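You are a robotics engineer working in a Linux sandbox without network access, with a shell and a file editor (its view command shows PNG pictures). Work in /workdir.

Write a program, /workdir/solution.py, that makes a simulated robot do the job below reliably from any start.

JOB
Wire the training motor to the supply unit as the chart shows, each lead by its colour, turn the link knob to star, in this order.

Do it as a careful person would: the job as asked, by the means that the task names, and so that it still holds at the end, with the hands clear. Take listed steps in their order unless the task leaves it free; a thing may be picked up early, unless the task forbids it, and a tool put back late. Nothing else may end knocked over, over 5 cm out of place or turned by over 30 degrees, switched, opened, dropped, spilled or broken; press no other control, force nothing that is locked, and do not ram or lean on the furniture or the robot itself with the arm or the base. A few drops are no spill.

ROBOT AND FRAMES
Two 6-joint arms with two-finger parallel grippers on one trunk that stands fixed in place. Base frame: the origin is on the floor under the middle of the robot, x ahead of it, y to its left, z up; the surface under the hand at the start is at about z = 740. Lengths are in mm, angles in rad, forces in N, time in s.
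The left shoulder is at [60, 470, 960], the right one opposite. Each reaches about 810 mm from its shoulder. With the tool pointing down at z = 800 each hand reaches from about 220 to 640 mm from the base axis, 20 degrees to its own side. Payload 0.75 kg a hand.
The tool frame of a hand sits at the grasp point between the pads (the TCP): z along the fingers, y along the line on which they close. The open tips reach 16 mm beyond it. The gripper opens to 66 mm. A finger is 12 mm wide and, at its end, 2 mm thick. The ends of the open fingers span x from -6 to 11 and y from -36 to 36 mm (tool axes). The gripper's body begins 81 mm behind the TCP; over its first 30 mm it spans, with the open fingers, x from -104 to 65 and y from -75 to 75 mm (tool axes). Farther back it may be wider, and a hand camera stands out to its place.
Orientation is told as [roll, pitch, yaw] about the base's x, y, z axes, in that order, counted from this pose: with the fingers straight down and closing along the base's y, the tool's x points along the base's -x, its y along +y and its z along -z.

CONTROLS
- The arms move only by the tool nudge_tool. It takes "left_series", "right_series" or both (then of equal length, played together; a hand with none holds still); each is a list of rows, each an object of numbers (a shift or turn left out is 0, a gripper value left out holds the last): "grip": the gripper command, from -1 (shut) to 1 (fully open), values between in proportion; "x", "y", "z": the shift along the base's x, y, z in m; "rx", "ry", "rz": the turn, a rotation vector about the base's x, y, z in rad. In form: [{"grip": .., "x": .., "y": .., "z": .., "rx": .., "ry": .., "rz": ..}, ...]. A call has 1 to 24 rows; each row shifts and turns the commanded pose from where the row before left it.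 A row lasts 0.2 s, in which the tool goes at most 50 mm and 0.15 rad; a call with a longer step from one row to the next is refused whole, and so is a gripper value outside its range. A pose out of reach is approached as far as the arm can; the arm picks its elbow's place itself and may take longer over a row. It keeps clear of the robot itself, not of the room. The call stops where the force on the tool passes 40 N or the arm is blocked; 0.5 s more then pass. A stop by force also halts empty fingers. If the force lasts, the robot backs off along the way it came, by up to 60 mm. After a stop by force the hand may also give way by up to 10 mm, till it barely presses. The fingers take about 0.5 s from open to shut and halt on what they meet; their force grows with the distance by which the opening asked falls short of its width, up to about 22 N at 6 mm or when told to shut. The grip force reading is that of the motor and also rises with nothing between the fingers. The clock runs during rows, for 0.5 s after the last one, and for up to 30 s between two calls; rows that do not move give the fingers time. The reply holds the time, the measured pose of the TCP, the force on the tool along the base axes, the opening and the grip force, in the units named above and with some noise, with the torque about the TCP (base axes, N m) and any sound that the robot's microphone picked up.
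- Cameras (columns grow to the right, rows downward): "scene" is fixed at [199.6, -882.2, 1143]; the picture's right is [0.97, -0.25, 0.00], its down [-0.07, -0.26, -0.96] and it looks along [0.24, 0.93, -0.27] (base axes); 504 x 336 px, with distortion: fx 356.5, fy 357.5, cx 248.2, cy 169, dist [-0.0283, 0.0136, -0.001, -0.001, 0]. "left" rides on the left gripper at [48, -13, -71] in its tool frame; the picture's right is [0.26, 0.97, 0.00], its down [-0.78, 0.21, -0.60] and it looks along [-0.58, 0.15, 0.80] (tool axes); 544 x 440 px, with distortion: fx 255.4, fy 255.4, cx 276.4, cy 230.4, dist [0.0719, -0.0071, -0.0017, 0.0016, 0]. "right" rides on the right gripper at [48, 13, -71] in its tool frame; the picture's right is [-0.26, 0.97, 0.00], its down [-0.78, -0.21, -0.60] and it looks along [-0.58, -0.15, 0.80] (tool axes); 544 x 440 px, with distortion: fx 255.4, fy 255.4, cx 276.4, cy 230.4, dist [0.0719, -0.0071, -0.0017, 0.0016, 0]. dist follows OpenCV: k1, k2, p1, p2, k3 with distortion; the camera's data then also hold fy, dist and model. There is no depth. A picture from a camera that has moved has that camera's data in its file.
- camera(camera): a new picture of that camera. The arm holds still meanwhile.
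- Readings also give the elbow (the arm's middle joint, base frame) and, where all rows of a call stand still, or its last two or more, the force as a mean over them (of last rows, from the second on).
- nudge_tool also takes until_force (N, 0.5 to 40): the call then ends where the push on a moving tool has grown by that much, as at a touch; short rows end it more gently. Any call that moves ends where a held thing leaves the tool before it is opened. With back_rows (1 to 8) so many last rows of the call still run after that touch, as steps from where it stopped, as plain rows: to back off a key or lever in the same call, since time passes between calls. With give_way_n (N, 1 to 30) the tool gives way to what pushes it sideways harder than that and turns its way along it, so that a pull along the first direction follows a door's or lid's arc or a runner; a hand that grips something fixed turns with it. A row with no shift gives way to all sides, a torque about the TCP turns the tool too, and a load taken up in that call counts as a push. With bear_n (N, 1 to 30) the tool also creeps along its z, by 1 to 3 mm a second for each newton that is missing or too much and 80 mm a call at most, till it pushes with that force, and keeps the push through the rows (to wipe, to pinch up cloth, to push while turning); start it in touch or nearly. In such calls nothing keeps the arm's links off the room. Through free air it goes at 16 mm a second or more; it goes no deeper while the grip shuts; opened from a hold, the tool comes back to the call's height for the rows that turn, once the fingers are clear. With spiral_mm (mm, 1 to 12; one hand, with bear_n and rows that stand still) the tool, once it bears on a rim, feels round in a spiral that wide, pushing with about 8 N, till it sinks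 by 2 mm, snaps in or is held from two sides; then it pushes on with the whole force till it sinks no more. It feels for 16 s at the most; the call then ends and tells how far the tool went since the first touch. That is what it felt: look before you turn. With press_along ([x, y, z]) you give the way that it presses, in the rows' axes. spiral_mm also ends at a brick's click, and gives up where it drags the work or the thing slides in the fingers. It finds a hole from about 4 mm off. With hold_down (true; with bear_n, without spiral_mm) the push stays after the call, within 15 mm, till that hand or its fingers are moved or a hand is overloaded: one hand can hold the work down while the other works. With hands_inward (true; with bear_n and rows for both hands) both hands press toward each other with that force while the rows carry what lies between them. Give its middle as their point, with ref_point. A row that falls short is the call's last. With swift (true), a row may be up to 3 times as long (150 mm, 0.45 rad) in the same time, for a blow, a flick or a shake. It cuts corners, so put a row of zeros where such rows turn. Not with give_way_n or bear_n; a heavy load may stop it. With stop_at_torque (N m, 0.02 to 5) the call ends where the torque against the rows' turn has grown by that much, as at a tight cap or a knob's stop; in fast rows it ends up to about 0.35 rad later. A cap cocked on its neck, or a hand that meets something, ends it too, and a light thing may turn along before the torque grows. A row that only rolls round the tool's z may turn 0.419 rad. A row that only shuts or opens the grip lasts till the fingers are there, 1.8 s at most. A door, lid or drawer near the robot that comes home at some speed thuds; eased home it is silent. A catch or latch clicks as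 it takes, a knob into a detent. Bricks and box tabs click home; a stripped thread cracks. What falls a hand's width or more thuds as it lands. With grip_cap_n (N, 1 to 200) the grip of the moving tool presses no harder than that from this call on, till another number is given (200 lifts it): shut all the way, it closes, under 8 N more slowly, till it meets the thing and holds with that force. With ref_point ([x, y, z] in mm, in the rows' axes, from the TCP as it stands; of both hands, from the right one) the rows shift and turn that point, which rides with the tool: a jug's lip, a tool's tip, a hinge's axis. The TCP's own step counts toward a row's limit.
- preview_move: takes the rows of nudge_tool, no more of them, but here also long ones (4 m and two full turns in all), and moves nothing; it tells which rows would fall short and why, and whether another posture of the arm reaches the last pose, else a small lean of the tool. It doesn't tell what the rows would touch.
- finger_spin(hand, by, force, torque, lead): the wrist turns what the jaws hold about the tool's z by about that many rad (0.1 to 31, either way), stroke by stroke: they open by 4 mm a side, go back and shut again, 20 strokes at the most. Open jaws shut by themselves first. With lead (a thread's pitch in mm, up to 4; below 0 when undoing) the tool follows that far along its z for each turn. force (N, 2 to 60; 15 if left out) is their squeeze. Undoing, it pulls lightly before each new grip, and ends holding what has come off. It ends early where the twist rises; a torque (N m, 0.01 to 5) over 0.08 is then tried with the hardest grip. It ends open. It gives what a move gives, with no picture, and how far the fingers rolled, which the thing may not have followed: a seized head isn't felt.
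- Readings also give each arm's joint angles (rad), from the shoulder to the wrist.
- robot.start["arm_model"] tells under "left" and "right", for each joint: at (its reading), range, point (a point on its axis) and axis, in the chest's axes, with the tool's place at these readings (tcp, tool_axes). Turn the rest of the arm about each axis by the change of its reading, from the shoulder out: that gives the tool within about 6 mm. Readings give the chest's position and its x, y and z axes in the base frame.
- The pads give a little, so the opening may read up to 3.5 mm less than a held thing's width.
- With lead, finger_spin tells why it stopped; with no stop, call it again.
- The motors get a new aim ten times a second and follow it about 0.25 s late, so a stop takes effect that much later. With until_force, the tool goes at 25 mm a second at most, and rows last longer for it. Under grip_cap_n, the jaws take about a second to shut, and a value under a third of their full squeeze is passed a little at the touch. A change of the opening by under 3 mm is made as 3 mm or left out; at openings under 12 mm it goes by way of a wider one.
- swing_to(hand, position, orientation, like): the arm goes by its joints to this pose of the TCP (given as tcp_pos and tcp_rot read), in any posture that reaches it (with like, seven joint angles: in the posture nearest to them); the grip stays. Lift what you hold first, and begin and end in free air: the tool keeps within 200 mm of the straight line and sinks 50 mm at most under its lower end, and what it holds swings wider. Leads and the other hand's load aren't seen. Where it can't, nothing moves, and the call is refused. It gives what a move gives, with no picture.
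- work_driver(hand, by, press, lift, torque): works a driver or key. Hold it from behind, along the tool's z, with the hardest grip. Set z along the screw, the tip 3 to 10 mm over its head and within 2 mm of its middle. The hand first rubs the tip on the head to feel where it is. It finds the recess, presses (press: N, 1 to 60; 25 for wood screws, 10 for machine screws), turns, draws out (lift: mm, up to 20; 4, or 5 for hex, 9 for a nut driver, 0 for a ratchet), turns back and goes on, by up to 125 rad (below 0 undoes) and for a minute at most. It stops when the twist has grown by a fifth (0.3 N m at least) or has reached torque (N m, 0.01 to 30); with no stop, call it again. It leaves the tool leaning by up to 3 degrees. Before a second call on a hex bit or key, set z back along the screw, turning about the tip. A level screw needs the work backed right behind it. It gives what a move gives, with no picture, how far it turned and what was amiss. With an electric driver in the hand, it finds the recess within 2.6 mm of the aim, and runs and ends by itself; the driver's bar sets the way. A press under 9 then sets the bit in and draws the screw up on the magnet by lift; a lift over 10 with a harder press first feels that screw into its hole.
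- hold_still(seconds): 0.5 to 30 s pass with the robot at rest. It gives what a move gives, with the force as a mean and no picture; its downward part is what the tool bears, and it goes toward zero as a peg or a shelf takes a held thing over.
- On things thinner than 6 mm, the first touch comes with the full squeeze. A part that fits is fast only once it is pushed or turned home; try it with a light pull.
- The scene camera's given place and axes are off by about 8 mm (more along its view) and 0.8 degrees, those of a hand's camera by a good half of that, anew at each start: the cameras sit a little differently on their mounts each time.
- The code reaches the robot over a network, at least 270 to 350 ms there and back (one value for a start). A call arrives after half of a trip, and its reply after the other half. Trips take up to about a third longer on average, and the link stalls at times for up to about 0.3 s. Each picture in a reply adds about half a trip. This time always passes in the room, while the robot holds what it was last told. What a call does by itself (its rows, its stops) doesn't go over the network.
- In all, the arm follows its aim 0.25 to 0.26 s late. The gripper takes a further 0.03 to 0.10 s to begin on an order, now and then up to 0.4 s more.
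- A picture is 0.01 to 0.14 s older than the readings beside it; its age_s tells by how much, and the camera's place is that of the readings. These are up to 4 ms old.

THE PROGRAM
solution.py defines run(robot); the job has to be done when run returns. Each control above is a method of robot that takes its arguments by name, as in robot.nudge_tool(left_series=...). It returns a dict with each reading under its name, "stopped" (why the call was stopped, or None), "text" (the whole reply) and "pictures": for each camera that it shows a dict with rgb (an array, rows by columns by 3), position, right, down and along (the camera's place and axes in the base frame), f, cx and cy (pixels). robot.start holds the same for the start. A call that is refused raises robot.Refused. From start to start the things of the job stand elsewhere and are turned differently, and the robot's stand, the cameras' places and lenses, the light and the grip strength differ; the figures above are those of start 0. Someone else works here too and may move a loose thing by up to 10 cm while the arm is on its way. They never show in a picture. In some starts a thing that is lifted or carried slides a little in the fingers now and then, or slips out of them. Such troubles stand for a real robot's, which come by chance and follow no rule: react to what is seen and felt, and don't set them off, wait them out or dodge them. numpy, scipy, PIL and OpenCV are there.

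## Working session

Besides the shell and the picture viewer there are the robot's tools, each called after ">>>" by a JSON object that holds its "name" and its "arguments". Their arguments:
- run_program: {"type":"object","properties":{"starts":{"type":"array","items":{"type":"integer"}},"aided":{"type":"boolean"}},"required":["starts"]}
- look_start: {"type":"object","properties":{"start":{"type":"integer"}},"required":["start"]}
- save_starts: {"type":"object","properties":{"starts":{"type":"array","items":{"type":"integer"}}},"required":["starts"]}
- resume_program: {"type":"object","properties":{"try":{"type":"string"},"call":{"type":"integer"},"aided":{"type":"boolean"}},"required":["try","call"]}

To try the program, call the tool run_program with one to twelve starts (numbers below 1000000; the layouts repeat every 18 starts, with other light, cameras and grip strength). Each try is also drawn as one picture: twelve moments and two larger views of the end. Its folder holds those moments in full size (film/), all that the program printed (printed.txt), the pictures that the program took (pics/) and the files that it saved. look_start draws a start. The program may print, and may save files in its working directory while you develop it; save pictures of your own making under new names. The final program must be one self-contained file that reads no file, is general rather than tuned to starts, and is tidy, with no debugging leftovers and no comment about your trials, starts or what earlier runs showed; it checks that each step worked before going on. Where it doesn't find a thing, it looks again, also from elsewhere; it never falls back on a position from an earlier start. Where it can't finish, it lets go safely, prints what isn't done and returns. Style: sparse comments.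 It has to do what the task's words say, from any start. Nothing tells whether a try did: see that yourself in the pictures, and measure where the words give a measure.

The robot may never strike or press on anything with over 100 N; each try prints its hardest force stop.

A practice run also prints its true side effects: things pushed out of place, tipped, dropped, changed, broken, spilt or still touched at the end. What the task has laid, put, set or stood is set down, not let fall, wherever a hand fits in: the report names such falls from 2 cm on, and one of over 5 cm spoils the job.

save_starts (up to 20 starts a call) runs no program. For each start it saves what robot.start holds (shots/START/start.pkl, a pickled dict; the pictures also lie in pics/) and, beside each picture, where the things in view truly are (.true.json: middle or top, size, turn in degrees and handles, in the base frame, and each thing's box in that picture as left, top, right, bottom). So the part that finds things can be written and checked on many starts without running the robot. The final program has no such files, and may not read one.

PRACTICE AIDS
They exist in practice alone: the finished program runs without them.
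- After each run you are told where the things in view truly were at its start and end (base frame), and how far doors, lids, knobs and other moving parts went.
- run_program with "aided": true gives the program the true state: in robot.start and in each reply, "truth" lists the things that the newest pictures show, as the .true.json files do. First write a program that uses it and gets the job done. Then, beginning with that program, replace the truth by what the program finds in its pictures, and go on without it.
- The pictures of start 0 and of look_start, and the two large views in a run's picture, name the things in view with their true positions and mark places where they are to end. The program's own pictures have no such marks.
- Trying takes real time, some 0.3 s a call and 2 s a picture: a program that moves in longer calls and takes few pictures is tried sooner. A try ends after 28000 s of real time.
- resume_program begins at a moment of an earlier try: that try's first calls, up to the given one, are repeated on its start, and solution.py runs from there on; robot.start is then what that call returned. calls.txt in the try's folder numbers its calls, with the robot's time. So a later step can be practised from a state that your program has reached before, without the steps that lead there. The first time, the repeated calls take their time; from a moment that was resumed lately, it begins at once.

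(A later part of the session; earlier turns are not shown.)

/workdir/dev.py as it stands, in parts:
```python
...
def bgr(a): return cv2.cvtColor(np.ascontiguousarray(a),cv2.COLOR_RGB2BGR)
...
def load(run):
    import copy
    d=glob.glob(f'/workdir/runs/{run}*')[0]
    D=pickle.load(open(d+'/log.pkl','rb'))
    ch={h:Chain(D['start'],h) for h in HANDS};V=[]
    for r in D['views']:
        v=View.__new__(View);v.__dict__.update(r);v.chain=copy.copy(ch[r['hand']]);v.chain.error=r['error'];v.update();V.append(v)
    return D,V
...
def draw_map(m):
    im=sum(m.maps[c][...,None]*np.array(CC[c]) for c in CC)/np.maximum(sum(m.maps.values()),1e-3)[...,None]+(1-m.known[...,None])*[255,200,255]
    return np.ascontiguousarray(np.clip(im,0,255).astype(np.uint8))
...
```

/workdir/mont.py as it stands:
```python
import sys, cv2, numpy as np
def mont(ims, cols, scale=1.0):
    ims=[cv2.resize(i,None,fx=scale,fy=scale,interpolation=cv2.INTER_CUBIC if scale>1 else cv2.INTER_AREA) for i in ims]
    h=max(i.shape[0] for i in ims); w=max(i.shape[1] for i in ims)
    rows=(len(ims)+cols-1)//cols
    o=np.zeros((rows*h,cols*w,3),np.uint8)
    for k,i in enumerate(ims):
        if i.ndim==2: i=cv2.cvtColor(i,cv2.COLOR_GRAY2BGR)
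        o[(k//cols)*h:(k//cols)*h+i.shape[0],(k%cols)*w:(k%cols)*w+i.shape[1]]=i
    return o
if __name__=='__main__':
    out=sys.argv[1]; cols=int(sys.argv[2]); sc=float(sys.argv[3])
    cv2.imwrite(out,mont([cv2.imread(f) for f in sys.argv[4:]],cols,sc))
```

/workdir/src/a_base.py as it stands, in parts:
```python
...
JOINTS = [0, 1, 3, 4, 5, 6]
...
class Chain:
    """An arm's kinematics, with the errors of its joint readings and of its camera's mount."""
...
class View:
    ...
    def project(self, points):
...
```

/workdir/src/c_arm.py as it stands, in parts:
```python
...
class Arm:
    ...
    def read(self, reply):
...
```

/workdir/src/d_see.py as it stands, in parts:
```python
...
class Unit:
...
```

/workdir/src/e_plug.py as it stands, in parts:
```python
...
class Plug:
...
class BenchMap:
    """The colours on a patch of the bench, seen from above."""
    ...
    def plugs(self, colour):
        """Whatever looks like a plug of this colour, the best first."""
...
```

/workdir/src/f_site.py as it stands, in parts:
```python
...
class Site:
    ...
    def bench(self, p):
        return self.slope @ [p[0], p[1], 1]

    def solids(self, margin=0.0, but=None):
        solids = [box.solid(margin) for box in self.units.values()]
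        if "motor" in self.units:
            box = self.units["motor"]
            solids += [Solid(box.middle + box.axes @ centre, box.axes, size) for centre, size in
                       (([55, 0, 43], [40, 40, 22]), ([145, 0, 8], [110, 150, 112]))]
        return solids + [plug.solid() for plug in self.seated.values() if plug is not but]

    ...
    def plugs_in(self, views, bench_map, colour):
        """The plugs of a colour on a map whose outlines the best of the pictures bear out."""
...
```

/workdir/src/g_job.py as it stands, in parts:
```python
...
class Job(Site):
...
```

>>> {"name": "run_program", "arguments": {"starts": [10,0,1,4,6,13], "aided": true}}

```text
start 10: the program crashed; ended at 284 s after 147 calls; force stops 1, the hardest at 40 N; side effects: mw green lead b is still touched; picture: runs/020_start10/film.png
truly, at the start (base frame, mm): brown lead middle [414.0, 50.0, 743.0]; brown plug middle [384.0, 308.0, 752.0], turned 28.0 degrees; brown plug middle [432.0, -211.0, 746.0], turned 164.0 degrees; black lead middle [477.0, 43.0, 743.0]; black plug middle [489.0, 305.0, 746.0], turned 44.0 degrees; black plug middle [465.0, -219.0, 746.0], turned 56.0 degrees; grey lead middle [385.0, 206.0, 743.0]; grey plug middle [408.0, 465.0, 746.0], turned 9.0 degrees; grey plug middle [351.0, -51.0, 746.0], turned 2.0 degrees; blue lead middle [426.0, 139.0, 744.0]; blue plug middle [382.0, 394.0, 747.0], turned -84.0 degrees; blue plug middle [434.0, -115.0, 746.0], turned -9.0 degrees; green lead middle [336.0, 16.0, 743.0]; green plug middle [352.0, 276.0, 746.0], turned 166.0 degrees; green plug middle [305.0, -242.0, 746.0], turned -165.0 degrees; link knob middle [582.0, -20.0, 830.0], turned to -45.0 degrees (shut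 -45.0, open 45.0)
truly, at the end (base frame, mm): brown lead middle [414.0, 50.0, 743.0]; brown plug middle [384.0, 308.0, 752.0], turned 28.0 degrees; brown plug middle [432.0, -211.0, 746.0], turned 157.0 degrees; black lead middle [453.0, 127.0, 755.0]; black plug middle [483.0, 346.0, 746.0], turned 15.0 degrees; black plug middle [522.0, 20.0, 788.0], turned -88.0 degrees; grey lead middle [385.0, 206.0, 743.0]; grey plug middle [408.0, 466.0, 746.0], turned 31.0 degrees; grey plug middle [351.0, -51.0, 746.0], turned -5.0 degrees; blue lead middle [426.0, 139.0, 744.0]; blue plug middle [382.0, 394.0, 747.0], turned -84.0 degrees; blue plug middle [434.0, -115.0, 746.0], turned -9.0 degrees; green lead middle [344.0, 126.0, 754.0]; green plug middle [360.0, 334.0, 746.0], turned -19.0 degrees; green plug middle [519.0, 60.0, 788.0], turned -91.0 degrees; link knob middle [582.0, -20.0, 830.0], turned to 45.0 degrees (shut -45.0, open 45.0)
truly, parts that move: link knob turns from -45 (shut) to 45 (open) degrees: -45 at the start, -45 to 45 on the way, 45 at the end
True
Traceback (most recent call last):
  File "solution.py", line 1732, in run
    try: _run(robot)
         ~~~~^^^^^^^
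  File "solution.py", line 1727, in run
    job.reseat(*key)
    ~~~~~~~~~~^^^^^^
  File "solution.py", line 1473, in reseat
    self.push_home(arm, name, R)
    ~~~~~~~~~~~~~~^^^^^^^^^^^^^^
  File "solution.py", line 1399, in push_home
    note("  push", force, pitch, yaw, arm.pose[0] + arm.pose[1] @ tip - self.socket(name, arm.held.colour), arm.force, arm.heard, pose_truth(arm, arm.held.colour, self.socket(name, arm.held.colour)))  #D
                                                                        ~~~~~~~~~~~^^^^^^^^^^^^^^^^^^^^^^^
  File "solution.py", line 1201, in socket
    return self.units[name].sockets[self.wiring[colour][name]]
                                    ~~~~~~~~~~~^^^^^^^^
KeyError: None

start 0: the program crashed; ended at 274 s after 139 calls; force stops 0; side effects: mw green lead b is still touched; picture: runs/020_start0/film.png
truly, at the start (base frame, mm): brown lead middle [382.0, -70.0, 743.0]; brown plug middle [404.0, 182.0, 746.0], turned -11.0 degrees; brown plug middle [390.0, -327.0, 746.0], turned 40.0 degrees; black lead middle [463.0, 18.0, 743.0]; black plug middle [465.0, 279.0, 746.0], turned 46.0 degrees; black plug middle [461.0, -245.0, 746.0], turned 55.0 degrees; grey lead middle [294.0, -33.0, 743.0]; grey plug middle [294.0, 230.0, 746.0], turned 50.0 degrees; grey plug middle [294.0, -294.0, 746.0], turned 46.0 degrees; blue lead middle [422.0, 34.0, 743.0]; blue plug middle [414.0, 296.0, 746.0], turned 80.0 degrees; blue plug middle [433.0, -227.0, 746.0], turned 91.0 degrees; green lead middle [404.0, -78.0, 744.0]; green plug middle [441.0, 179.0, 746.0], turned 155.0 degrees; green plug middle [354.0, -334.0, 746.0], turned -29.0 degrees; link knob middle [582.0, -120.0, 830.0], turned to -45.0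 degrees (shut -45.0, open 45.0)
truly, at the end (base frame, mm): brown lead middle [382.0, -70.0, 743.0]; brown plug middle [404.0, 183.0, 746.0], turned 45.0 degrees; brown plug middle [390.0, -328.0, 746.0], turned 15.0 degrees; black lead middle [445.0, 74.0, 753.0]; black plug middle [466.0, 311.0, 746.0], turned 32.0 degrees; black plug middle [522.0, -80.0, 788.0], turned -52.0 degrees; grey lead middle [293.0, -32.0, 743.0]; grey plug middle [294.0, 230.0, 746.0], turned 62.0 degrees; grey plug middle [294.0, -294.0, 746.0], turned 48.0 degrees; blue lead middle [422.0, 34.0, 743.0]; blue plug middle [414.0, 296.0, 746.0], turned 92.0 degrees; blue plug middle [433.0, -227.0, 746.0], turned 86.0 degrees; green lead middle [382.0, 40.0, 753.0]; green plug middle [458.0, 238.0, 746.0], turned -96.0 degrees; green plug middle [522.0, -40.0, 788.0], turned -96.0 degrees; link knob middle [582.0, -120.0, 830.0], turned to 45.0 degrees (shut -45.0, open 45.0)
truly, parts that move: link knob turns from -45 (shut) to 45 (open) degrees: -45 at the start, -45 to 45 on the way, 45 at the end
True
Traceback (most recent call last):
  File "solution.py", line 1732, in run
    try: _run(robot)
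         ~~~~^^^^^^^
  File "solution.py", line 1727, in run
    job.reseat(*key)
    ~~~~~~~~~~^^^^^^
  File "solution.py", line 1473, in reseat
    self.push_home(arm, name, R)
    ~~~~~~~~~~~~~~^^^^^^^^^^^^^^
  File "solution.py", line 1399, in push_home
    note("  push", force, pitch, yaw, arm.pose[0] + arm.pose[1] @ tip - self.socket(name, arm.held.colour), arm.force, arm.heard, pose_truth(arm, arm.held.colour, self.socket(name, arm.held.colour)))  #D
                                                                        ~~~~~~~~~~~^^^^^^^^^^^^^^^^^^^^^^^
  File "solution.py", line 1201, in socket
    return self.units[name].sockets[self.wiring[colour][name]]
                                    ~~~~~~~~~~~^^^^^^^^
KeyError: None

start 1: the program crashed; ended at 266 s after 125 calls; force stops 0; side effects: mw black lead b is still touched; picture: runs/020_start1/film.png
truly, at the start (base frame, mm): brown lead middle [373.0, -125.0, 743.0]; brown plug middle [394.0, 135.0, 746.0], turned 27.0 degrees; brown plug middle [358.0, -387.0, 746.0], turned 156.0 degrees; black lead middle [493.0, -144.0, 745.0]; black plug middle [511.0, 116.0, 746.0], turned -91.0 degrees; black plug middle [478.0, -406.0, 746.0], turned 51.0 degrees; grey lead middle [372.0, 39.0, 744.0]; grey plug middle [391.0, 298.0, 746.0], turned 7.0 degrees; grey plug middle [381.0, -221.0, 747.0], turned -87.0 degrees; blue lead middle [489.0, -3.0, 743.0]; blue plug middle [522.0, 250.0, 746.0], turned 95.0 degrees; blue plug middle [431.0, -249.0, 746.0], turned 169.0 degrees; green lead middle [470.0, 47.0, 743.0]; green plug middle [441.0, 307.0, 746.0], turned 108.0 degrees; green plug middle [511.0, -212.0, 746.0], turned 63.0 degrees; link knob middle [582.0, -170.0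, 830.0], turned to -45.0 degrees (shut -45.0, open 45.0)
truly, at the end (base frame, mm): brown lead middle [373.0, -125.0, 743.0]; brown plug middle [394.0, 135.0, 746.0], turned 22.0 degrees; brown plug middle [358.0, -387.0, 746.0], turned 146.0 degrees; black lead middle [433.0, -19.0, 756.0]; black plug middle [518.0, 176.0, 746.0], turned 12.0 degrees; black plug middle [522.0, -130.0, 788.0], turned -103.0 degrees; grey lead middle [372.0, 39.0, 744.0]; grey plug middle [391.0, 298.0, 746.0], turned 1.0 degrees; grey plug middle [380.0, -221.0, 747.0], turned -87.0 degrees; blue lead middle [489.0, -3.0, 743.0]; blue plug middle [522.0, 250.0, 746.0], turned 123.0 degrees; blue plug middle [431.0, -250.0, 746.0], turned 171.0 degrees; green lead middle [470.0, 47.0, 743.0]; green plug middle [441.0, 307.0, 746.0], turned 105.0 degrees; green plug middle [508.0, -213.0, 746.0], turned -119.0 degrees; link knob middle [582.0, -170.0, 830.0], turned to 45.0 degrees (shut -45.0, open 45.0)
truly, parts that move: link knob turns from -45 (shut) to 45 (open) degrees: -45 at the start, -45 to 45 on the way, 45 at the end
True
Traceback (most recent call last):
  File "solution.py", line 1732, in run
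    try: _run(robot)
         ~~~~^^^^^^^
  File "solution.py", line 1727, in run
    job.reseat(*key)
    ~~~~~~~~~~^^^^^^
  File "solution.py", line 1473, in reseat
    self.push_home(arm, name, R)
    ~~~~~~~~~~~~~~^^^^^^^^^^^^^^
  File "solution.py", line 1399, in push_home
    note("  push", force, pitch, yaw, arm.pose[0] + arm.pose[1] @ tip - self.socket(name, arm.held.colour), arm.force, arm.heard, pose_truth(arm, arm.held.colour, self.socket(name, arm.held.colour)))  #D
                                                                        ~~~~~~~~~~~^^^^^^^^^^^^^^^^^^^^^^^
  File "solution.py", line 1201, in socket
    return self.units[name].sockets[self.wiring[colour][name]]
                                    ~~~~~~~~~~~^^^^^^^^
KeyError: None

start 4: the program crashed; ended at 279 s after 142 calls; force stops 0; side effects: mw green lead b is still touched; picture: runs/020_start4/film.png
truly, at the start (base frame, mm): brown lead middle [416.0, -166.0, 744.0]; brown plug middle [366.0, 86.0, 746.0], turned 103.0 degrees; brown plug middle [411.0, -426.0, 746.0], turned 114.0 degrees; black lead middle [431.0, -71.0, 744.0]; black plug middle [446.0, 187.0, 746.0], turned 150.0 degrees; black plug middle [431.0, -332.0, 746.0], turned 8.0 degrees; grey lead middle [252.0, -171.0, 743.0]; grey plug middle [235.0, 91.0, 746.0], turned 54.0 degrees; grey plug middle [271.0, -432.0, 746.0], turned 50.0 degrees; blue lead middle [365.0, -46.0, 743.0]; blue plug middle [348.0, 216.0, 746.0], turned 72.0 degrees; blue plug middle [384.0, -307.0, 746.0], turned 72.0 degrees; green lead middle [305.0, -126.0, 743.0]; green plug middle [275.0, 134.0, 746.0], turned 139.0 degrees; green plug middle [335.0, -387.0, 746.0], turned 118.0 degrees; link knob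 middle [532.0, -220.0, 830.0], turned to -45.0 degrees (shut -45.0, open 45.0)
truly, at the end (base frame, mm): brown lead middle [412.0, -166.0, 743.0]; brown plug middle [367.0, 86.0, 746.0], turned 112.0 degrees; brown plug middle [410.0, -427.0, 746.0], turned 110.0 degrees; black lead middle [406.0, -38.0, 754.0]; black plug middle [449.0, 205.0, 746.0], turned -17.0 degrees; black plug middle [472.0, -180.0, 788.0], turned 26.0 degrees; grey lead middle [252.0, -171.0, 743.0]; grey plug middle [235.0, 91.0, 746.0], turned 58.0 degrees; grey plug middle [271.0, -432.0, 746.0], turned 50.0 degrees; blue lead middle [365.0, -46.0, 743.0]; blue plug middle [348.0, 216.0, 746.0], turned 70.0 degrees; blue plug middle [384.0, -307.0, 746.0], turned 74.0 degrees; green lead middle [298.0, -45.0, 752.0]; green plug middle [274.0, 186.0, 746.0], turned -1.0 degrees; green plug middle [472.0, -140.0, 788.0], turned 64.0 degrees; link knob middle [532.0, -220.0, 830.0], turned to 45.0 degrees (shut -45.0, open 45.0)
truly, parts that move: link knob turns from -45 (shut) to 45 (open) degrees: -45 at the start, -45 to 45 on the way, 45 at the end
True
Traceback (most recent call last):
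  File "solution.py", line 1732, in run
    try: _run(robot)
         ~~~~^^^^^^^
  File "solution.py", line 1727, in run
    job.reseat(*key)
    ~~~~~~~~~~^^^^^^
  File "solution.py", line 1473, in reseat
    self.push_home(arm, name, R)
    ~~~~~~~~~~~~~~^^^^^^^^^^^^^^
  File "solution.py", line 1399, in push_home
    note("  push", force, pitch, yaw, arm.pose[0] + arm.pose[1] @ tip - self.socket(name, arm.held.colour), arm.force, arm.heard, pose_truth(arm, arm.held.colour, self.socket(name, arm.held.colour)))  #D
                                                                        ~~~~~~~~~~~^^^^^^^^^^^^^^^^^^^^^^^
  File "solution.py", line 1201, in socket
    return self.units[name].sockets[self.wiring[colour][name]]
                                    ~~~~~~~~~~~^^^^^^^^
KeyError: None

start 6: the program crashed; ended at 253 s after 121 calls; force stops 0; side effects: mw green lead b is still touched; picture: runs/020_start6/film.png
truly, at the start (base frame, mm): brown lead middle [375.0, -71.0, 743.0]; brown plug middle [365.0, 189.0, 746.0], turned 176.0 degrees; brown plug middle [375.0, -328.0, 746.0], turned -8.0 degrees; black lead middle [494.0, -25.0, 743.0]; black plug middle [435.0, 229.0, 747.0], turned -70.0 degrees; black plug middle [534.0, -284.0, 746.0], turned 81.0 degrees; grey lead middle [373.0, -121.0, 745.0]; grey plug middle [409.0, 136.0, 746.0], turned -40.0 degrees; grey plug middle [341.0, -378.0, 746.0], turned -180.0 degrees; blue lead middle [454.0, 99.0, 743.0]; blue plug middle [480.0, 360.0, 746.0], turned 114.0 degrees; blue plug middle [427.0, -161.0, 746.0], turned 44.0 degrees; green lead middle [385.0, 93.0, 744.0]; green plug middle [408.0, 352.0, 746.0], turned 105.0 degrees; green plug middle [297.0, -138.0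, 747.0], turned -141.0 degrees; link knob middle [582.0, -120.0, 830.0], turned to -45.0 degrees (shut -45.0, open 45.0)
truly, at the end (base frame, mm): brown lead middle [375.0, -71.0, 743.0]; brown plug middle [365.0, 190.0, 746.0], turned -148.0 degrees; brown plug middle [375.0, -329.0, 746.0], turned 151.0 degrees; black lead middle [494.0, -25.0, 743.0]; black plug middle [435.0, 229.0, 747.0], turned -70.0 degrees; black plug middle [534.0, -284.0, 746.0], turned 81.0 degrees; grey lead middle [375.0, -122.0, 745.0]; grey plug middle [424.0, 133.0, 747.0], turned -104.0 degrees; grey plug middle [341.0, -378.0, 746.0], turned 172.0 degrees; blue lead middle [454.0, 99.0, 743.0]; blue plug middle [480.0, 360.0, 746.0], turned 106.0 degrees; blue plug middle [427.0, -161.0, 746.0], turned 68.0 degrees; green lead middle [432.0, 72.0, 751.0]; green plug middle [423.0, 318.0, 746.0], turned -155.0 degrees; green plug middle [522.0, -40.0, 788.0], turned -90.0 degrees; link knob middle [582.0, -120.0, 830.0], turned to 45.0 degrees (shut -45.0, open 45.0)
truly, parts that move: link knob turns from -45 (shut) to 45 (open) degrees: -45 at the start, -45 to 45 on the way, 45 at the end
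True
Traceback (most recent call last):
  File "solution.py", line 1732, in run
    try: _run(robot)
         ~~~~^^^^^^^
  File "solution.py", line 1727, in run
    job.reseat(*key)
    ~~~~~~~~~~^^^^^^
  File "solution.py", line 1473, in reseat
    self.push_home(arm, name, R)
    ~~~~~~~~~~~~~~^^^^^^^^^^^^^^
  File "solution.py", line 1399, in push_home
    note("  push", force, pitch, yaw, arm.pose[0] + arm.pose[1] @ tip - self.socket(name, arm.held.colour), arm.force, arm.heard, pose_truth(arm, arm.held.colour, self.socket(name, arm.held.colour)))  #D
                                                                        ~~~~~~~~~~~^^^^^^^^^^^^^^^^^^^^^^^
  File "solution.py", line 1201, in socket
    return self.units[name].sockets[self.wiring[colour][name]]
                                    ~~~~~~~~~~~^^^^^^^^
KeyError: None

start 13: the program crashed; ended at 286 s after 142 calls; force stops 0; side effects: mw green lead b is still touched; picture: runs/020_start13/film.png
truly, at the start (base frame, mm): brown lead middle [498.0, 3.0, 743.0]; brown plug middle [517.0, 264.0, 746.0], turned 119.0 degrees; brown plug middle [479.0, -258.0, 746.0], turned 129.0 degrees; black lead middle [459.0, -167.0, 743.0]; black plug middle [458.0, 93.0, 746.0], turned -34.0 degrees; black plug middle [464.0, -428.0, 746.0], turned -46.0 degrees; grey lead middle [368.0, -1.0, 743.0]; grey plug middle [419.0, 256.0, 746.0], turned 39.0 degrees; grey plug middle [317.0, -257.0, 746.0], turned 35.0 degrees; blue lead middle [424.0, -74.0, 743.0]; blue plug middle [440.0, 188.0, 746.0], turned 81.0 degrees; blue plug middle [408.0, -335.0, 746.0], turned 59.0 degrees; green lead middle [469.0, -80.0, 743.0]; green plug middle [500.0, 178.0, 746.0], turned 167.0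 degrees; green plug middle [442.0, -340.0, 746.0], turned 25.0 degrees; link knob middle [582.0, -220.0, 830.0], turned to -45.0 degrees (shut -45.0, open 45.0)
truly, at the end (base frame, mm): brown lead middle [499.0, 3.0, 743.0]; brown plug middle [517.0, 264.0, 746.0], turned 141.0 degrees; brown plug middle [479.0, -258.0, 746.0], turned 127.0 degrees; black lead middle [408.0, -67.0, 753.0]; black plug middle [459.0, 157.0, 746.0], turned 47.0 degrees; black plug middle [522.0, -180.0, 788.0], turned 7.0 degrees; grey lead middle [367.0, -1.0, 743.0]; grey plug middle [419.0, 256.0, 746.0], turned 47.0 degrees; grey plug middle [317.0, -258.0, 746.0], turned 54.0 degrees; blue lead middle [420.0, -73.0, 743.0]; blue plug middle [440.0, 188.0, 746.0], turned 96.0 degrees; blue plug middle [408.0, -335.0, 746.0], turned 80.0 degrees; green lead middle [425.0, -15.0, 754.0]; green plug middle [502.0, 202.0, 746.0], turned -13.0 degrees; green plug middle [522.0, -140.0, 788.0], turned 32.0 degrees; link knob middle [582.0, -220.0, 830.0], turned to 45.0 degrees (shut -45.0, open 45.0)
truly, parts that move: link knob turns from -45 (shut) to 45 (open) degrees: -45 at the start, -45 to 45 on the way, 45 at the end
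True
Traceback (most recent call last):
  File "solution.py", line 1732, in run
    try: _run(robot)
         ~~~~^^^^^^^
  File "solution.py", line 1727, in run
    job.reseat(*key)
    ~~~~~~~~~~^^^^^^
  File "solution.py", line 1473, in reseat
    self.push_home(arm, name, R)
    ~~~~~~~~~~~~~~^^^^^^^^^^^^^^
  File "solution.py", line 1399, in push_home
    note("  push", force, pitch, yaw, arm.pose[0] + arm.pose[1] @ tip - self.socket(name, arm.held.colour), arm.force, arm.heard, pose_truth(arm, arm.held.colour, self.socket(name, arm.held.colour)))  #D
                                                                        ~~~~~~~~~~~^^^^^^^^^^^^^^^^^^^^^^^
  File "solution.py", line 1201, in socket
    return self.units[name].sockets[self.wiring[colour][name]]
                                    ~~~~~~~~~~~^^^^^^^^
KeyError: None
```

```bash
cd /workdir; for d in runs/020_*; do echo $d; grep -E "knob |pinch|turned|truth|TASK|TROUBLE|MISSED|SEATED|NOSNAP|STOP|snap|inspect|RESEAT" $d/log.txt | cut -c1-150; done
```

```text
runs/020_start0
[65] knob [ 0.75 -1.  ] 46.05 0.45 -0.38
[65]   truth [-45.0]
[71]   pinch 14.0 [-0.39  1.2   0.89] 10.4 [-1.7 -1.3  3.9]
[72]   turned [-0.34  1.8   0.1 ] 12.3 [ 7.   4.8 -3.3] [-0.21, -0.24, 0.46] click [45.0]
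[77] knob [0.75 0.5 ] -43.95 0.47 -0.36
[77]   truth [45.0]
[77] TASK green motor right 15.0 [ 352.07 -325.95  747.27]
[100]   push 22 0 0 [16.64 -1.32  1.38] [-30.2  -9.9  -4.5] snap T[522 -40 788] t89
[103] SEATED motor green T[522 -40 788] t90
[103] TASK black motor right 15.0 [ 458.6  -237.79  746.83]
[126]   push 20 0 0 [17.49 -1.27  1.73] [-27.4  -9.5  -3.5] snap T[522 -80 788] t90
[129] SEATED motor black T[522 -80 788] t90
[132] inspect motor green 0 0.97 [ 0.67 -0.27 -0.06] T[522 -40 788] t90
[132] inspect motor black None 0.96 [ 1.24 -0.63  0.01] T[522 -80 788] t90
[132] RESEAT motor green 0.0
runs/020_start1
[65] knob [ 0.5 -2. ] 47.52 0.47 -0.37
[65]   truth [-45.0]
[71]   pinch 8.0 [-0.31  0.28 -1.79] 10.7 [6.3 3.9 6.6]
[72]   turned [-0.98  2.47 -1.34] 11.2 [ -8.7  -5.2 -12.4] [-0.12, -0.23, 0.42] click [45.0]
[77] knob [1.5 0. ] -44.87 0.47 -0.33
[77]   truth [45.0]
[77] TASK green motor right 15.0 [ 512.35 -207.71  746.29]
[87] TROUBLE the fingers did not close on the green plug
[87] TASK black motor right 15.0 [ 480.08 -400.51  746.58]
[112]   push 22 -2 0 [19.18 -0.76  1.78] [-11.7   7.9  -1.2] snap T[ 522 -130  788] t89
[115] SEATED motor black T[ 522 -130  788] t90
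[118] inspect motor black 0 0.99 [ 1.95 -0.22 -0.61] T[ 522 -130  788] t90
[118] RESEAT motor black 0.0
runs/020_start10
[65] knob [ 1.   -0.75] 45.13 0.45 -0.46
[65]   truth [-45.0]
[71]   pinch 32.0 [-1.28  0.83 -1.14] 10.1 [-13.9 -12.3   0.2]
[72]   turned [-1.57  1.96  1.99] 13.6 [-8.  -7.4 -6.9] [-0.14, -0.16, 0.45] click [45.0]
[77] knob [0.5  0.25] -43.67 0.46 -0.45
[77]   truth [45.0]
[77] TASK green motor right 15.0 [ 309.53 -231.17  747.04]
[100] STOP stopped in row 3 (right hand): the arm was blocked; the commanded pose is now the measured one
[107] STOP stopped in row 6 (right hand): the force on the tool passed its limit at 40 N (the readings are from after the stop); the commanded pose is
[109] NOSNAP motor green T[519  60 788] t90
[112] inspect motor green 0 0.99 [-2.57  0.09 -0.13] T[519  60 788] t90
[112] TASK black motor right 15.0 [ 469.24 -207.12  745.91]
[134]   push 20 0 0 [16.48  0.03  0.6 ] [-21.3  -2.   -2.9] snap T[522  20 788] t89
[137] SEATED motor black T[522  20 788] t89
[140] inspect motor green 0 0.99 [-2.39  0.3  -0.06] T[519  60 788] t90
[140] inspect motor black None 1.0 [ 0.79 -0.27 -0.57] T[522  20 788] t89
[140] RESEAT motor green 0.0
runs/020_start13
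[65] knob [ 1.5 -0.5] 46.25 0.48 -0.3
[65]   truth [-45.0]
[71]   pinch 2.0 [-0.93  0.14 -1.83] 9.8 [-11.6  -7.    0.9]
[72]   turned [-1.32  1.29 -1.57] 10.1 [-10.2  -4.3 -11.9] [-0.08, 0.0, 0.58] click [45.0]
[77] knob [ 1.25 -0.5 ] -44.95 0.47 -0.28
[77]   truth [45.0]
[77] TASK green motor right 15.0 [ 444.26 -332.83  748.12]
[101]   push 22 -2 0 [18.5   0.4   1.31] [-11.3   8.    0.8] snap T[ 522 -140  788] t89
[104] SEATED motor green T[ 522 -140  788] t90
[104] TASK black motor right 15.0 [ 466.42 -421.77  746.72]
[129]   push 22 -2 0 [19.15  0.33  0.06] [-13.5   4.8   2.1] snap T[ 522 -180  789] t88
[132] SEATED motor black T[ 522 -180  788] t89
[135] inspect motor green 0 1.0 [ 1.02 -0.42 -0.11] T[ 522 -140  788] t90
[135] inspect motor black None 0.69 [ 1.05 -0.39 -0.17] T[ 522 -180  788] t89
[135] RESEAT motor green 0.0
runs/020_start4
[65] knob [ 1.5  -0.25] 45.15 0.48 -0.28
[65]   truth [-45.0]
[71]   pinch 0.0 [-1.1  -0.09 -1.47] 9.8 [-9.4 -5.2  1.1]
[72]   turned [-1.18  0.45 -1.08] 10.1 [ 4.7  1.5 -4.3] [0.21, 0.01, 0.61] click [45.0]
[77] knob [1.25 0.5 ] -46.05 0.48 -0.31
[77]   truth [45.0]
[77] TASK green motor right 15.0 [ 327.61 -381.29  746.45]
[100]   push 22 0 0 [16.64 -1.97  0.77] [-26.9  -6.1  -1.8] snap T[ 472 -140  788] t89
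[103] SEATED motor green T[ 472 -140  788] t90
[103] TASK black motor right 15.0 [ 425.45 -328.61  746.82]
[129]   push 22 -2 0 [17.71 -2.17  3.12] [-13.    4.3  -3.1] snap T[ 472 -180  789] t88
[132] SEATED motor black T[ 472 -180  788] t89
[135] inspect motor green 0 0.99 [ 0.6  -0.57  0.18] T[ 472 -140  788] t90
[135] inspect motor black None 0.82 [ 0.82 -1.14 -0.08] T[ 472 -180  788] t89
[135] RESEAT motor green 0.0
runs/020_start6
[65] knob [ 1.25 -1.  ] 45.24 0.46 -0.39
[65]   truth [-45.0]
[71]   pinch 16.0 [-0.06  0.23 -2.54] 10.3 [0.8 0.  4.1]
[72]   turned [-0.34  2.35 -1.92] 12.6 [15.3 11.  -2.9] [-0.31, 0.05, 0.62] click [45.0]
[77] knob [2.   0.25] -44.76 0.47 -0.35
[77]   truth [45.0]
[77] TASK green motor right 15.0 [ 306.58 -130.86  746.9 ]
[104]   push 22 -2 0 [18.07  0.45 -0.08] [-10.7  10.    3.7] snap T[522 -40 788] t90
[107] SEATED motor green T[522 -40 788] t90
[107] TASK black motor right 15.0 [ 537.21 -272.37  743.59]
[112] TROUBLE the black plug is not where it was
[114] inspect motor green 0 0.97 [ 1.06 -0.61 -0.1 ] T[522 -40 788] t90
[114] RESEAT motor green 0.0
```

```bash
cd /workdir && for d in runs/020_start10 runs/020_start13 runs/020_start4; do echo $d; grep -E "hold|ring|push| in -1" $d/log.txt | cut -c1-130; done
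```

```text
runs/020_start10
[89] hold 11.9 1.0 [-0.56 -0.46  1.85] 1.13 T[482  58 781] e[2.5 4.4 1. ]
[89] ring [ 0.   -0.02  0.39] roll 39.0 542.97
[93]   in -1.5 [ 0.45 -0.33  0.09] T[508  60 787] t91
[94]   push 5 0 0 [ 2.93  0.17 -0.41] [-13.8  -9.3   1.2]  T[509  60 788] t91
[95]   push 9 0 0 [ 4.42  0.08 -0.37] [-13.3  -5.    0.2]  T[511  60 788] t91
[96]   push 12 0 0 [ 5.54  0.21 -0.34] [-18.   -8.8  -0.7]  T[512  60 788] t91
[97]   push 15 0 0 [ 9.76 -1.71  0.7 ] [-24.3 -10.1   0.4]  T[515  59 788] t89
[98]   push 18 0 0 [10.1  -1.47  0.58] [-29.6 -12.    1.5]  T[516  59 788] t89
[99]   push 20 0 0 [10.7  -1.3   0.85] [-30.5 -11.4   2.7]  T[516  59 788] t89
[100]   push 22 0 0 [11.14 -1.36  1.22] [1.7 2.2 1.7]  T[517  59 788] t89
[101]   push 22 -2 0 [12.59 -0.81  1.22] [-18.1   1.2  -2. ]  T[518  60 788] t89
[102]   push 22 2 0 [13.36 -1.15  0.25] [-7.1 -8.1 -3. ]  T[519  60 788] t88
[103]   push 24 0 1.5 [13.59 -0.07 -0.13] [ 8.6 11.2 -0.6]  T[519  60 788] t90
[104]   push 24 0 -1.5 [13.69 -0.25 -0.36] [5.2 5.9 0.4]  T[519  60 788] t91
[105]   push 27 0 0 [13.56 -0.19 -0.31] [ 7.6 13.2 -3.3]  T[519  60 788] t91
[106]   push 32 0 0 [13.49 -0.59 -0.28] [ 9.3 19.7 -6.6]  T[519  60 788] t91
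[124] hold 11.9 0.97 [-0.17  0.16  1.31] 0.63 T[487  25 791] e[3.4 5.  0.3]
[124] ring [ 0.   -0.03  0.14] roll 30.0 541.14
[128]   in -1.5 [-0.18 -0.22  0.98] T[506  20 789] t90
[129]   push 5 0 0 [ 2.45  0.44 -0.28] [-14.   -9.3   0.1]  T[508  20 788] t90
[130]   push 9 0 0 [ 3.96  0.63 -0.53] [-10.4  -2.3  -1. ]  T[510  20 788] t91
[131]   push 12 0 0 [ 9.37  0.28 -0.07] [-16.3  -5.4  -2.1]  T[515  20 788] t90
[132]   push 15 0 0 [11.32  0.42 -0.17] [-22.4  -7.8  -1.2]  T[517  20 788] t90
[133]   push 18 0 0 [12.41  0.39 -0.26] [-21.3  -4.7  -0.4]  T[518  20 788] t90
[134]   push 20 0 0 [16.48  0.03  0.6 ] [-21.3  -2.   -2.9] snap T[522  20 788] t89
runs/020_start13
[89] hold 11.8 1.0 [-1.45 -0.23 -0.39] 0.15 T[ 484 -134  786] e[ 3.2 -1.4  0.3]
[89] ring [-0.   0.4  0.2] roll 0.0 495.99
[93]   in -1.5 [-0.63  1.77  0.03] T[ 505 -138  788] t89
[94]   push 5 0 0 [ 3.63  0.2  -0.27] [-9.2 -3.3  0. ]  T[ 508 -140  788] t90
[95]   push 9 0 0 [ 5.86 -0.01 -0.12] [-11.1  -3.1  -1.5]  T[ 510 -140  788] t89
[96]   push 12 0 0 [10.18 -0.24  0.66] [-16.1  -4.6  -3.2]  T[ 514 -141  789] t88
[97]   push 15 0 0 [11.3 -0.   1.3] [-25.4  -7.2  -0.5]  T[ 515 -141  789] t87
[98]   push 18 0 0 [11.44 -0.02  1.3 ] [-27.8  -8.3  -2.2]  T[ 515 -141  789] t87
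[99]   push 20 0 0 [11.53  0.26  1.12] [-23.2  -4.1  -1.4]  T[ 515 -141  789] t87
[100]   push 22 0 0 [11.51  0.15  1.15] [-27.9  -5.5  -0.7]  T[ 515 -141  789] t87
[101]   push 22 -2 0 [18.5   0.4   1.31] [-11.3   8.    0.8] snap T[ 522 -140  788] t89
[117] hold 11.8 1.0 [-1.13 -0.35  0.37] 0.86 T[ 482 -173  787] e[ 4.3 -1.4  0.3]
[117] ring [-0.    0.32  0.12] roll 0.0 470.4
[121]   in -1.5 [-0.17 -0.26 -0.79] T[ 504 -181  788] t89
[122]   push 5 0 0 [ 3.97 -0.14 -0.49] [-10.1  -3.3   0.4]  T[ 508 -180  789] t89
[123]   push 9 0 0 [ 6.5   0.31 -0.6 ] [-13.5  -4.6  -2.6]  T[ 510 -180  789] t89
[124]   push 12 0 0 [ 8.11  0.31 -0.88] [-16.4  -4.5  -2.8]  T[ 512 -180  789] t89
[125]   push 15 0 0 [11.74  0.09  0.1 ] [-15.2  -2.6  -2.1]  T[ 515 -180  789] t87
[126]   push 18 0 0 [12.15  0.34 -0.  ] [-27.2  -8.3  -2. ]  T[ 515 -180  789] t87
[127]   push 20 0 0 [12.5   0.24 -0.44] [-28.7  -5.4  -1.3]  T[ 516 -180  789] t87
[128]   push 22 0 0 [12.79  0.29 -0.4 ] [-25.4  -3.7  -0.4]  T[ 516 -180  789] t87
[129]   push 22 -2 0 [19.15  0.33  0.06] [-13.5   4.8   2.1] snap T[ 522 -180  789] t88
runs/020_start4
[89] hold 12.0 1.0 [ 0.56 -0.72  2.15] 0.08 T[ 434 -135  784] e[-1.9 -4.7 -0.3]
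[89] ring [0.   0.17 0.31] roll 0.0 454.52
[93]   in -1.5 [-0.85 -0.23 -0.27] T[ 456 -140  787] t89
[94]   push 5 0 0 [ 4.31 -0.62  0.42] [-9.4 -5.5 -0.1]  T[ 460 -140  788] t89
[95]   push 9 0 0 [ 8.88 -1.34  0.57] [-11.4  -4.8  -2.8]  T[ 464 -140  788] t89
[96]   push 12 0 0 [10.88 -1.64  0.54] [-15.9  -4.9  -2.1]  T[ 466 -140  788] t89
[97]   push 15 0 0 [11.91 -1.72  0.59] [-23.2  -8.5  -0.3]  T[ 467 -140  788] t89
[98]   push 18 0 0 [12.32 -1.75  0.59] [-25.6  -7.1  -0.5]  T[ 467 -140  788] t89
[99]   push 20 0 0 [12.78 -1.86  0.29] [-24.8  -5.7  -0.9]  T[ 468 -140  788] t89
[100]   push 22 0 0 [16.64 -1.97  0.77] [-26.9  -6.1  -1.8] snap T[ 472 -140  788] t89
[117] hold 12.0 1.0 [ 2.57 -0.45  1.93] 0.17 T[ 440 -173  789] e[-3.  -5.4 -0.1]
[117] ring [-0.   -0.13  0.15] roll 0.0 427.85
[121]   in -1.5 [1.07 0.21 0.64] T[ 458 -180  788] t90
[122]   push 5 0 0 [ 4.11 -0.77 -0.26] [-8.9 -4.1 -0.2]  T[ 459 -180  788] t90
[123]   push 9 0 0 [ 5.7  -0.85  0.08] [-12.6  -3.4  -1.1]  T[ 461 -180  788] t90
[124]   push 12 0 0 [10.11 -1.69  1.68] [-10.6  -2.   -2.5]  T[ 465 -180  789] t88
[125]   push 15 0 0 [10.48 -2.02  1.66] [-21.4  -5.6  -2.8]  T[ 465 -181  789] t87
[126]   push 18 0 0 [10.37 -1.97  1.39] [-20.9  -3.4  -0.9]  T[ 465 -181  789] t87
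[127]   push 20 0 0 [10.61 -2.17  1.56] [-22.8  -3.5  -0.4]  T[ 465 -180  789] t87
[128]   push 22 0 0 [10.79 -2.32  1.62] [-23.7  -1.7   0.2]  T[ 465 -180  789] t87
[129]   push 22 -2 0 [17.71 -2.17  3.12] [-13.    4.3  -3.1] snap T[ 472 -180  789] t88
```

```bash
cd /workdir && sed -n '/TASK green/,/TROUBLE/p' runs/020_start1/log.txt; sed -n '/TASK black/,/TROUBLE/p' runs/020_start6/log.txt; python - <<'EOF'
exec(open('dev.py').read())
ims=[]
for run,tags in (('020_start1',('above green','near green')),('020_start6',('above black',))):
    D,V=load(run)
    for v in V:
        if v.tag in tags: ims.append(bgr(v.rgb))
cv2.imwrite('v/a.png',mont(ims[:4],2,1))
EOF
```

```text
[77] TASK green motor right 15.0 [ 512.35 -207.71  746.29]
[79] view 30 above green
[79] grasp inf None
[79] grasp 5.34 (array([-4. ,  0. ,  0.4]), array([15., 26.]), 18)
[82] view 31 near green
[82] near [ 511.43 -207.83  744.62] 5.46 [-0.46  0.45] 1.0 1.0 T[ 511 -212  746] e[ 1.8 -3.7 -1.4]
[85]   down [ 1.29 -1.9  -0.1 ] [-3.9 -2.4  3.3]
[86] shut 14.3 [ 0.16  0.   17.91] 15.35 T[ 507 -213  747] e[ 4.6 -2.9 -3. ]
[87] TROUBLE the fingers did not close on the green plug
[107] TASK black motor right 15.0 [ 537.21 -272.37  743.59]
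[110] view 33 above black
[112] view 34 above black
[112] TROUBLE the black plug is not where it was
```

View /workdir/v/a.png

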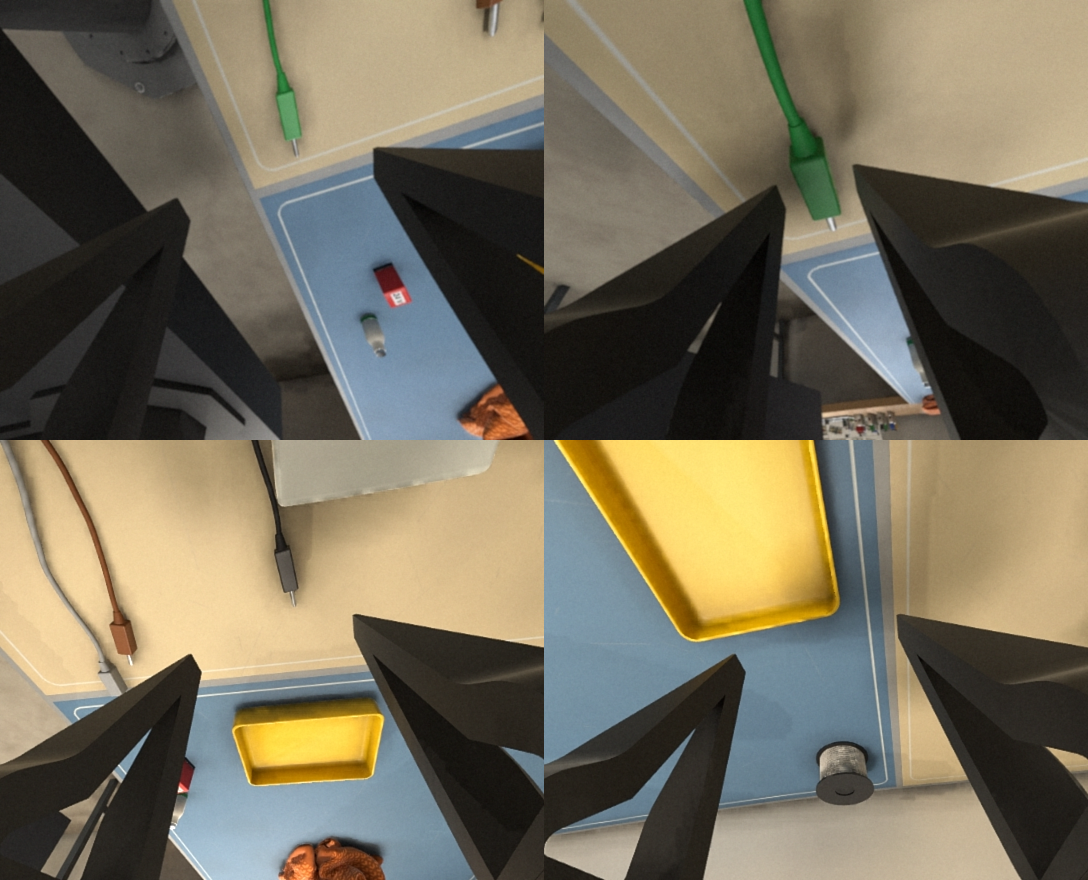

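```bash
cd /workdir && sed -i "s|d=glob.glob(f'/workdir/runs/{run}\*')\[0\]|d=(glob.glob(f'/workdir/runs/{run}') or glob.glob(f'/workdir/runs/{run}*'))[0]|" dev.py && cat > t34.py <<'EOF'
exec(open('dev.py').read())
D,V=load('020_start10'); ch=Chain(D['start'],'right')
np.set_printoptions(precision=1)
for i in range(94,109):
    n,k,o=D['calls'][i-1]
    rows=np.array([[r.get(c,0) for c in('x','y','z','rx','ry','rz')] for r in k['right_series']]).sum(0)
    q=np.array(o['right_joint angles'])[JOINTS]
    print(i,len(k['right_series']),rows[:3]*1000,np.degrees(rows[3:]),np.degrees(q),np.array(o['right_contact_force']),[l[:150] for l in o['text'].splitlines() if not l.startswith(("left_", "right_", "chest", "time", "right joints","stops"))])
EOF
python t34.py
cat > t35.py <<'EOF'
exec(open('dev.py').read())
def job_at(run,call):
    D,V=load(run); S=D['states'][max(c for c in D['states'] if c<=call)]
    class R: start=D['start']
    job=Job(R)
    for a,s in zip(job.arms,S['arms']): a.chain.error,a.chain.tint=s['error'],s['tint']
    job.units={n:Unit(n,*u) for n,u in S['units'].items()}; job.wiring,job.slope=S['wiring'],S['slope']
    job.loose=[Plug(*p) for p in S['loose']]; job.seated={k:Plug(*p) for k,p in S['seated'].items()}
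    for v in V: v.chain.tint=job.arms[v.hand=='right'].chain.tint
    return D,V,job
LOG=dict(cands=[],calls=[])
if __name__=='__main__':
    D,V,job=job_at('020_start6',110); v=V[33]; c=np.array([537,-272,743.])
    m=BenchMap([v],job.solids(3),c[:2]-150,c[:2]+150,job.bench(c)+7.5)
    for col in ('black','grey'): print(col,[(p.place,round(p.score,2)) for p in m.plugs(col)])
    print([(p.place,p.score) for p in job.plugs_in([v],m,'black')],LOG['cands'])
    cv2.imwrite('v/a.png',cv2.resize(draw_map(m),None,fx=3,fy=3))
    p=v.project(c+[0,0,6]).astype(int); print(v.rgb[p[1],p[0]],v.rgb[p[1],p[0]+40],v.rgb[p[1],p[0]-40])
EOF
python t35.py
```

```text
94 3 [ 18.9 -11.8   4.6] [ 0.4 -1.2 -1.7] [46.9 58.1 55.5 26.3 32.  34.2] [-13.8  -9.3   1.2] []
95 3 [ 15.6 -10.    4.1] [ 0.2 -0.7 -1.4] [46.9 58.2 55.4 26.2 31.8 34.1] [-13.3  -5.    0.2] []
96 3 [12.1 -8.1  2.9] [ 0.2 -0.5 -1.1] [46.8 58.4 54.9 26.3 32.1 34. ] [-18.   -8.8  -0.7] []
97 3 [11.6 -8.1  3. ] [ 0.1 -0.5 -1.1] [46.5 58.6 54.3 25.4 32.3 34.7] [-24.3 -10.1   0.4] []
98 3 [ 14.2 -10.7   3.9] [ 0.1 -0.5 -1.1] [46.3 58.9 53.4 25.5 33.4 34.4] [-29.6 -12.    1.5] []
99 3 [ 7.1 -5.5  1.9] [ 0.1 -0.4 -0.7] [46.2 59.1 53.  25.6 33.7 34.4] [-30.5 -11.4   2.7] []
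100 3 [ 7.3 -5.8  2.2] [ 0.1 -0.4 -0.7] [46.2 59.2 52.8 25.6 34.  34.3] [1.7 2.2 1.7] ['stopped in row 3 (right hand): the arm was blocked; the commanded pose is now the measured one']
101 3 [ 82.6 -55.6  27.2] [ 2.1 -6.4 -7.7] [46.3 59.3 52.8 24.6 33.3 34. ] [-18.1   1.2  -2. ] []
102 3 [ 3.1 -1.9  1.6] [-0.   3.7 -0.2] [45.6 60.8 48.9 25.  38.2 35.5] [-7.1 -8.1 -3. ] []
103 3 [ 6.8 -6.6  0.1] [-0.1 -2.2  0.8] [45.5 60.6 50.  26.7 36.8 32.2] [ 8.6 11.2 -0.6] []
104 3 [0.1 3.3 0.1] [ 0.3 -0.1 -2.8] [46.2 60.3 50.6 24.1 35.3 36.3] [5.2 5.9 0.4] []
105 3 [ 10.  -10.5   2.6] [-0.  -0.5  0.4] [46.  60.2 50.9 25.1 35.3 34.5] [ 7.6 13.2 -3.3] []
106 3 [ 15.8 -15.6   5.1] [ 0.2 -0.9 -1.7] [46.  59.9 51.8 25.8 34.3 33.8] [ 9.3 19.7 -6.6] []
107 6 [-112.4   91.4  -25.6] [-1.4  5.3 11.8] [45.6 62.9 44.8 24.1 41.5 36.3] [3.6 2.3 3.1] ['stopped in row 6 (right hand): the force on the tool passed its limit at 40 N (the readings are from after the stop); the commanded pose is now the me']
108 1 [0 0 0] [0. 0. 0.] [45.6 62.8 44.9 24.1 41.7 36.5] [-1.2 -0.3  0.6] []
black [(array([ 602.5 , -420.5 ,  744.42]), np.float32(0.61))]
grey [(array([ 587.25, -380.75,  744.42]), np.float32(0.94)), (array([ 454.75, -382.  ,  744.42]), np.float32(0.93)), (array([ 497.51, -382.17,  744.42]), np.float32(0.7)), (array([ 539.13, -381.9 ,  744.42]), np.float32(0.7))]
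[(array([ 602.27, -423.35,  745.67]), np.float32(1.151768))] [(0, 'black', array([ 602.27, -423.35,  745.67]), np.float32(0.6078837), 0.8478260869565217, 1)]
[89 83 76] [205 179 135] [225 197 147]
```

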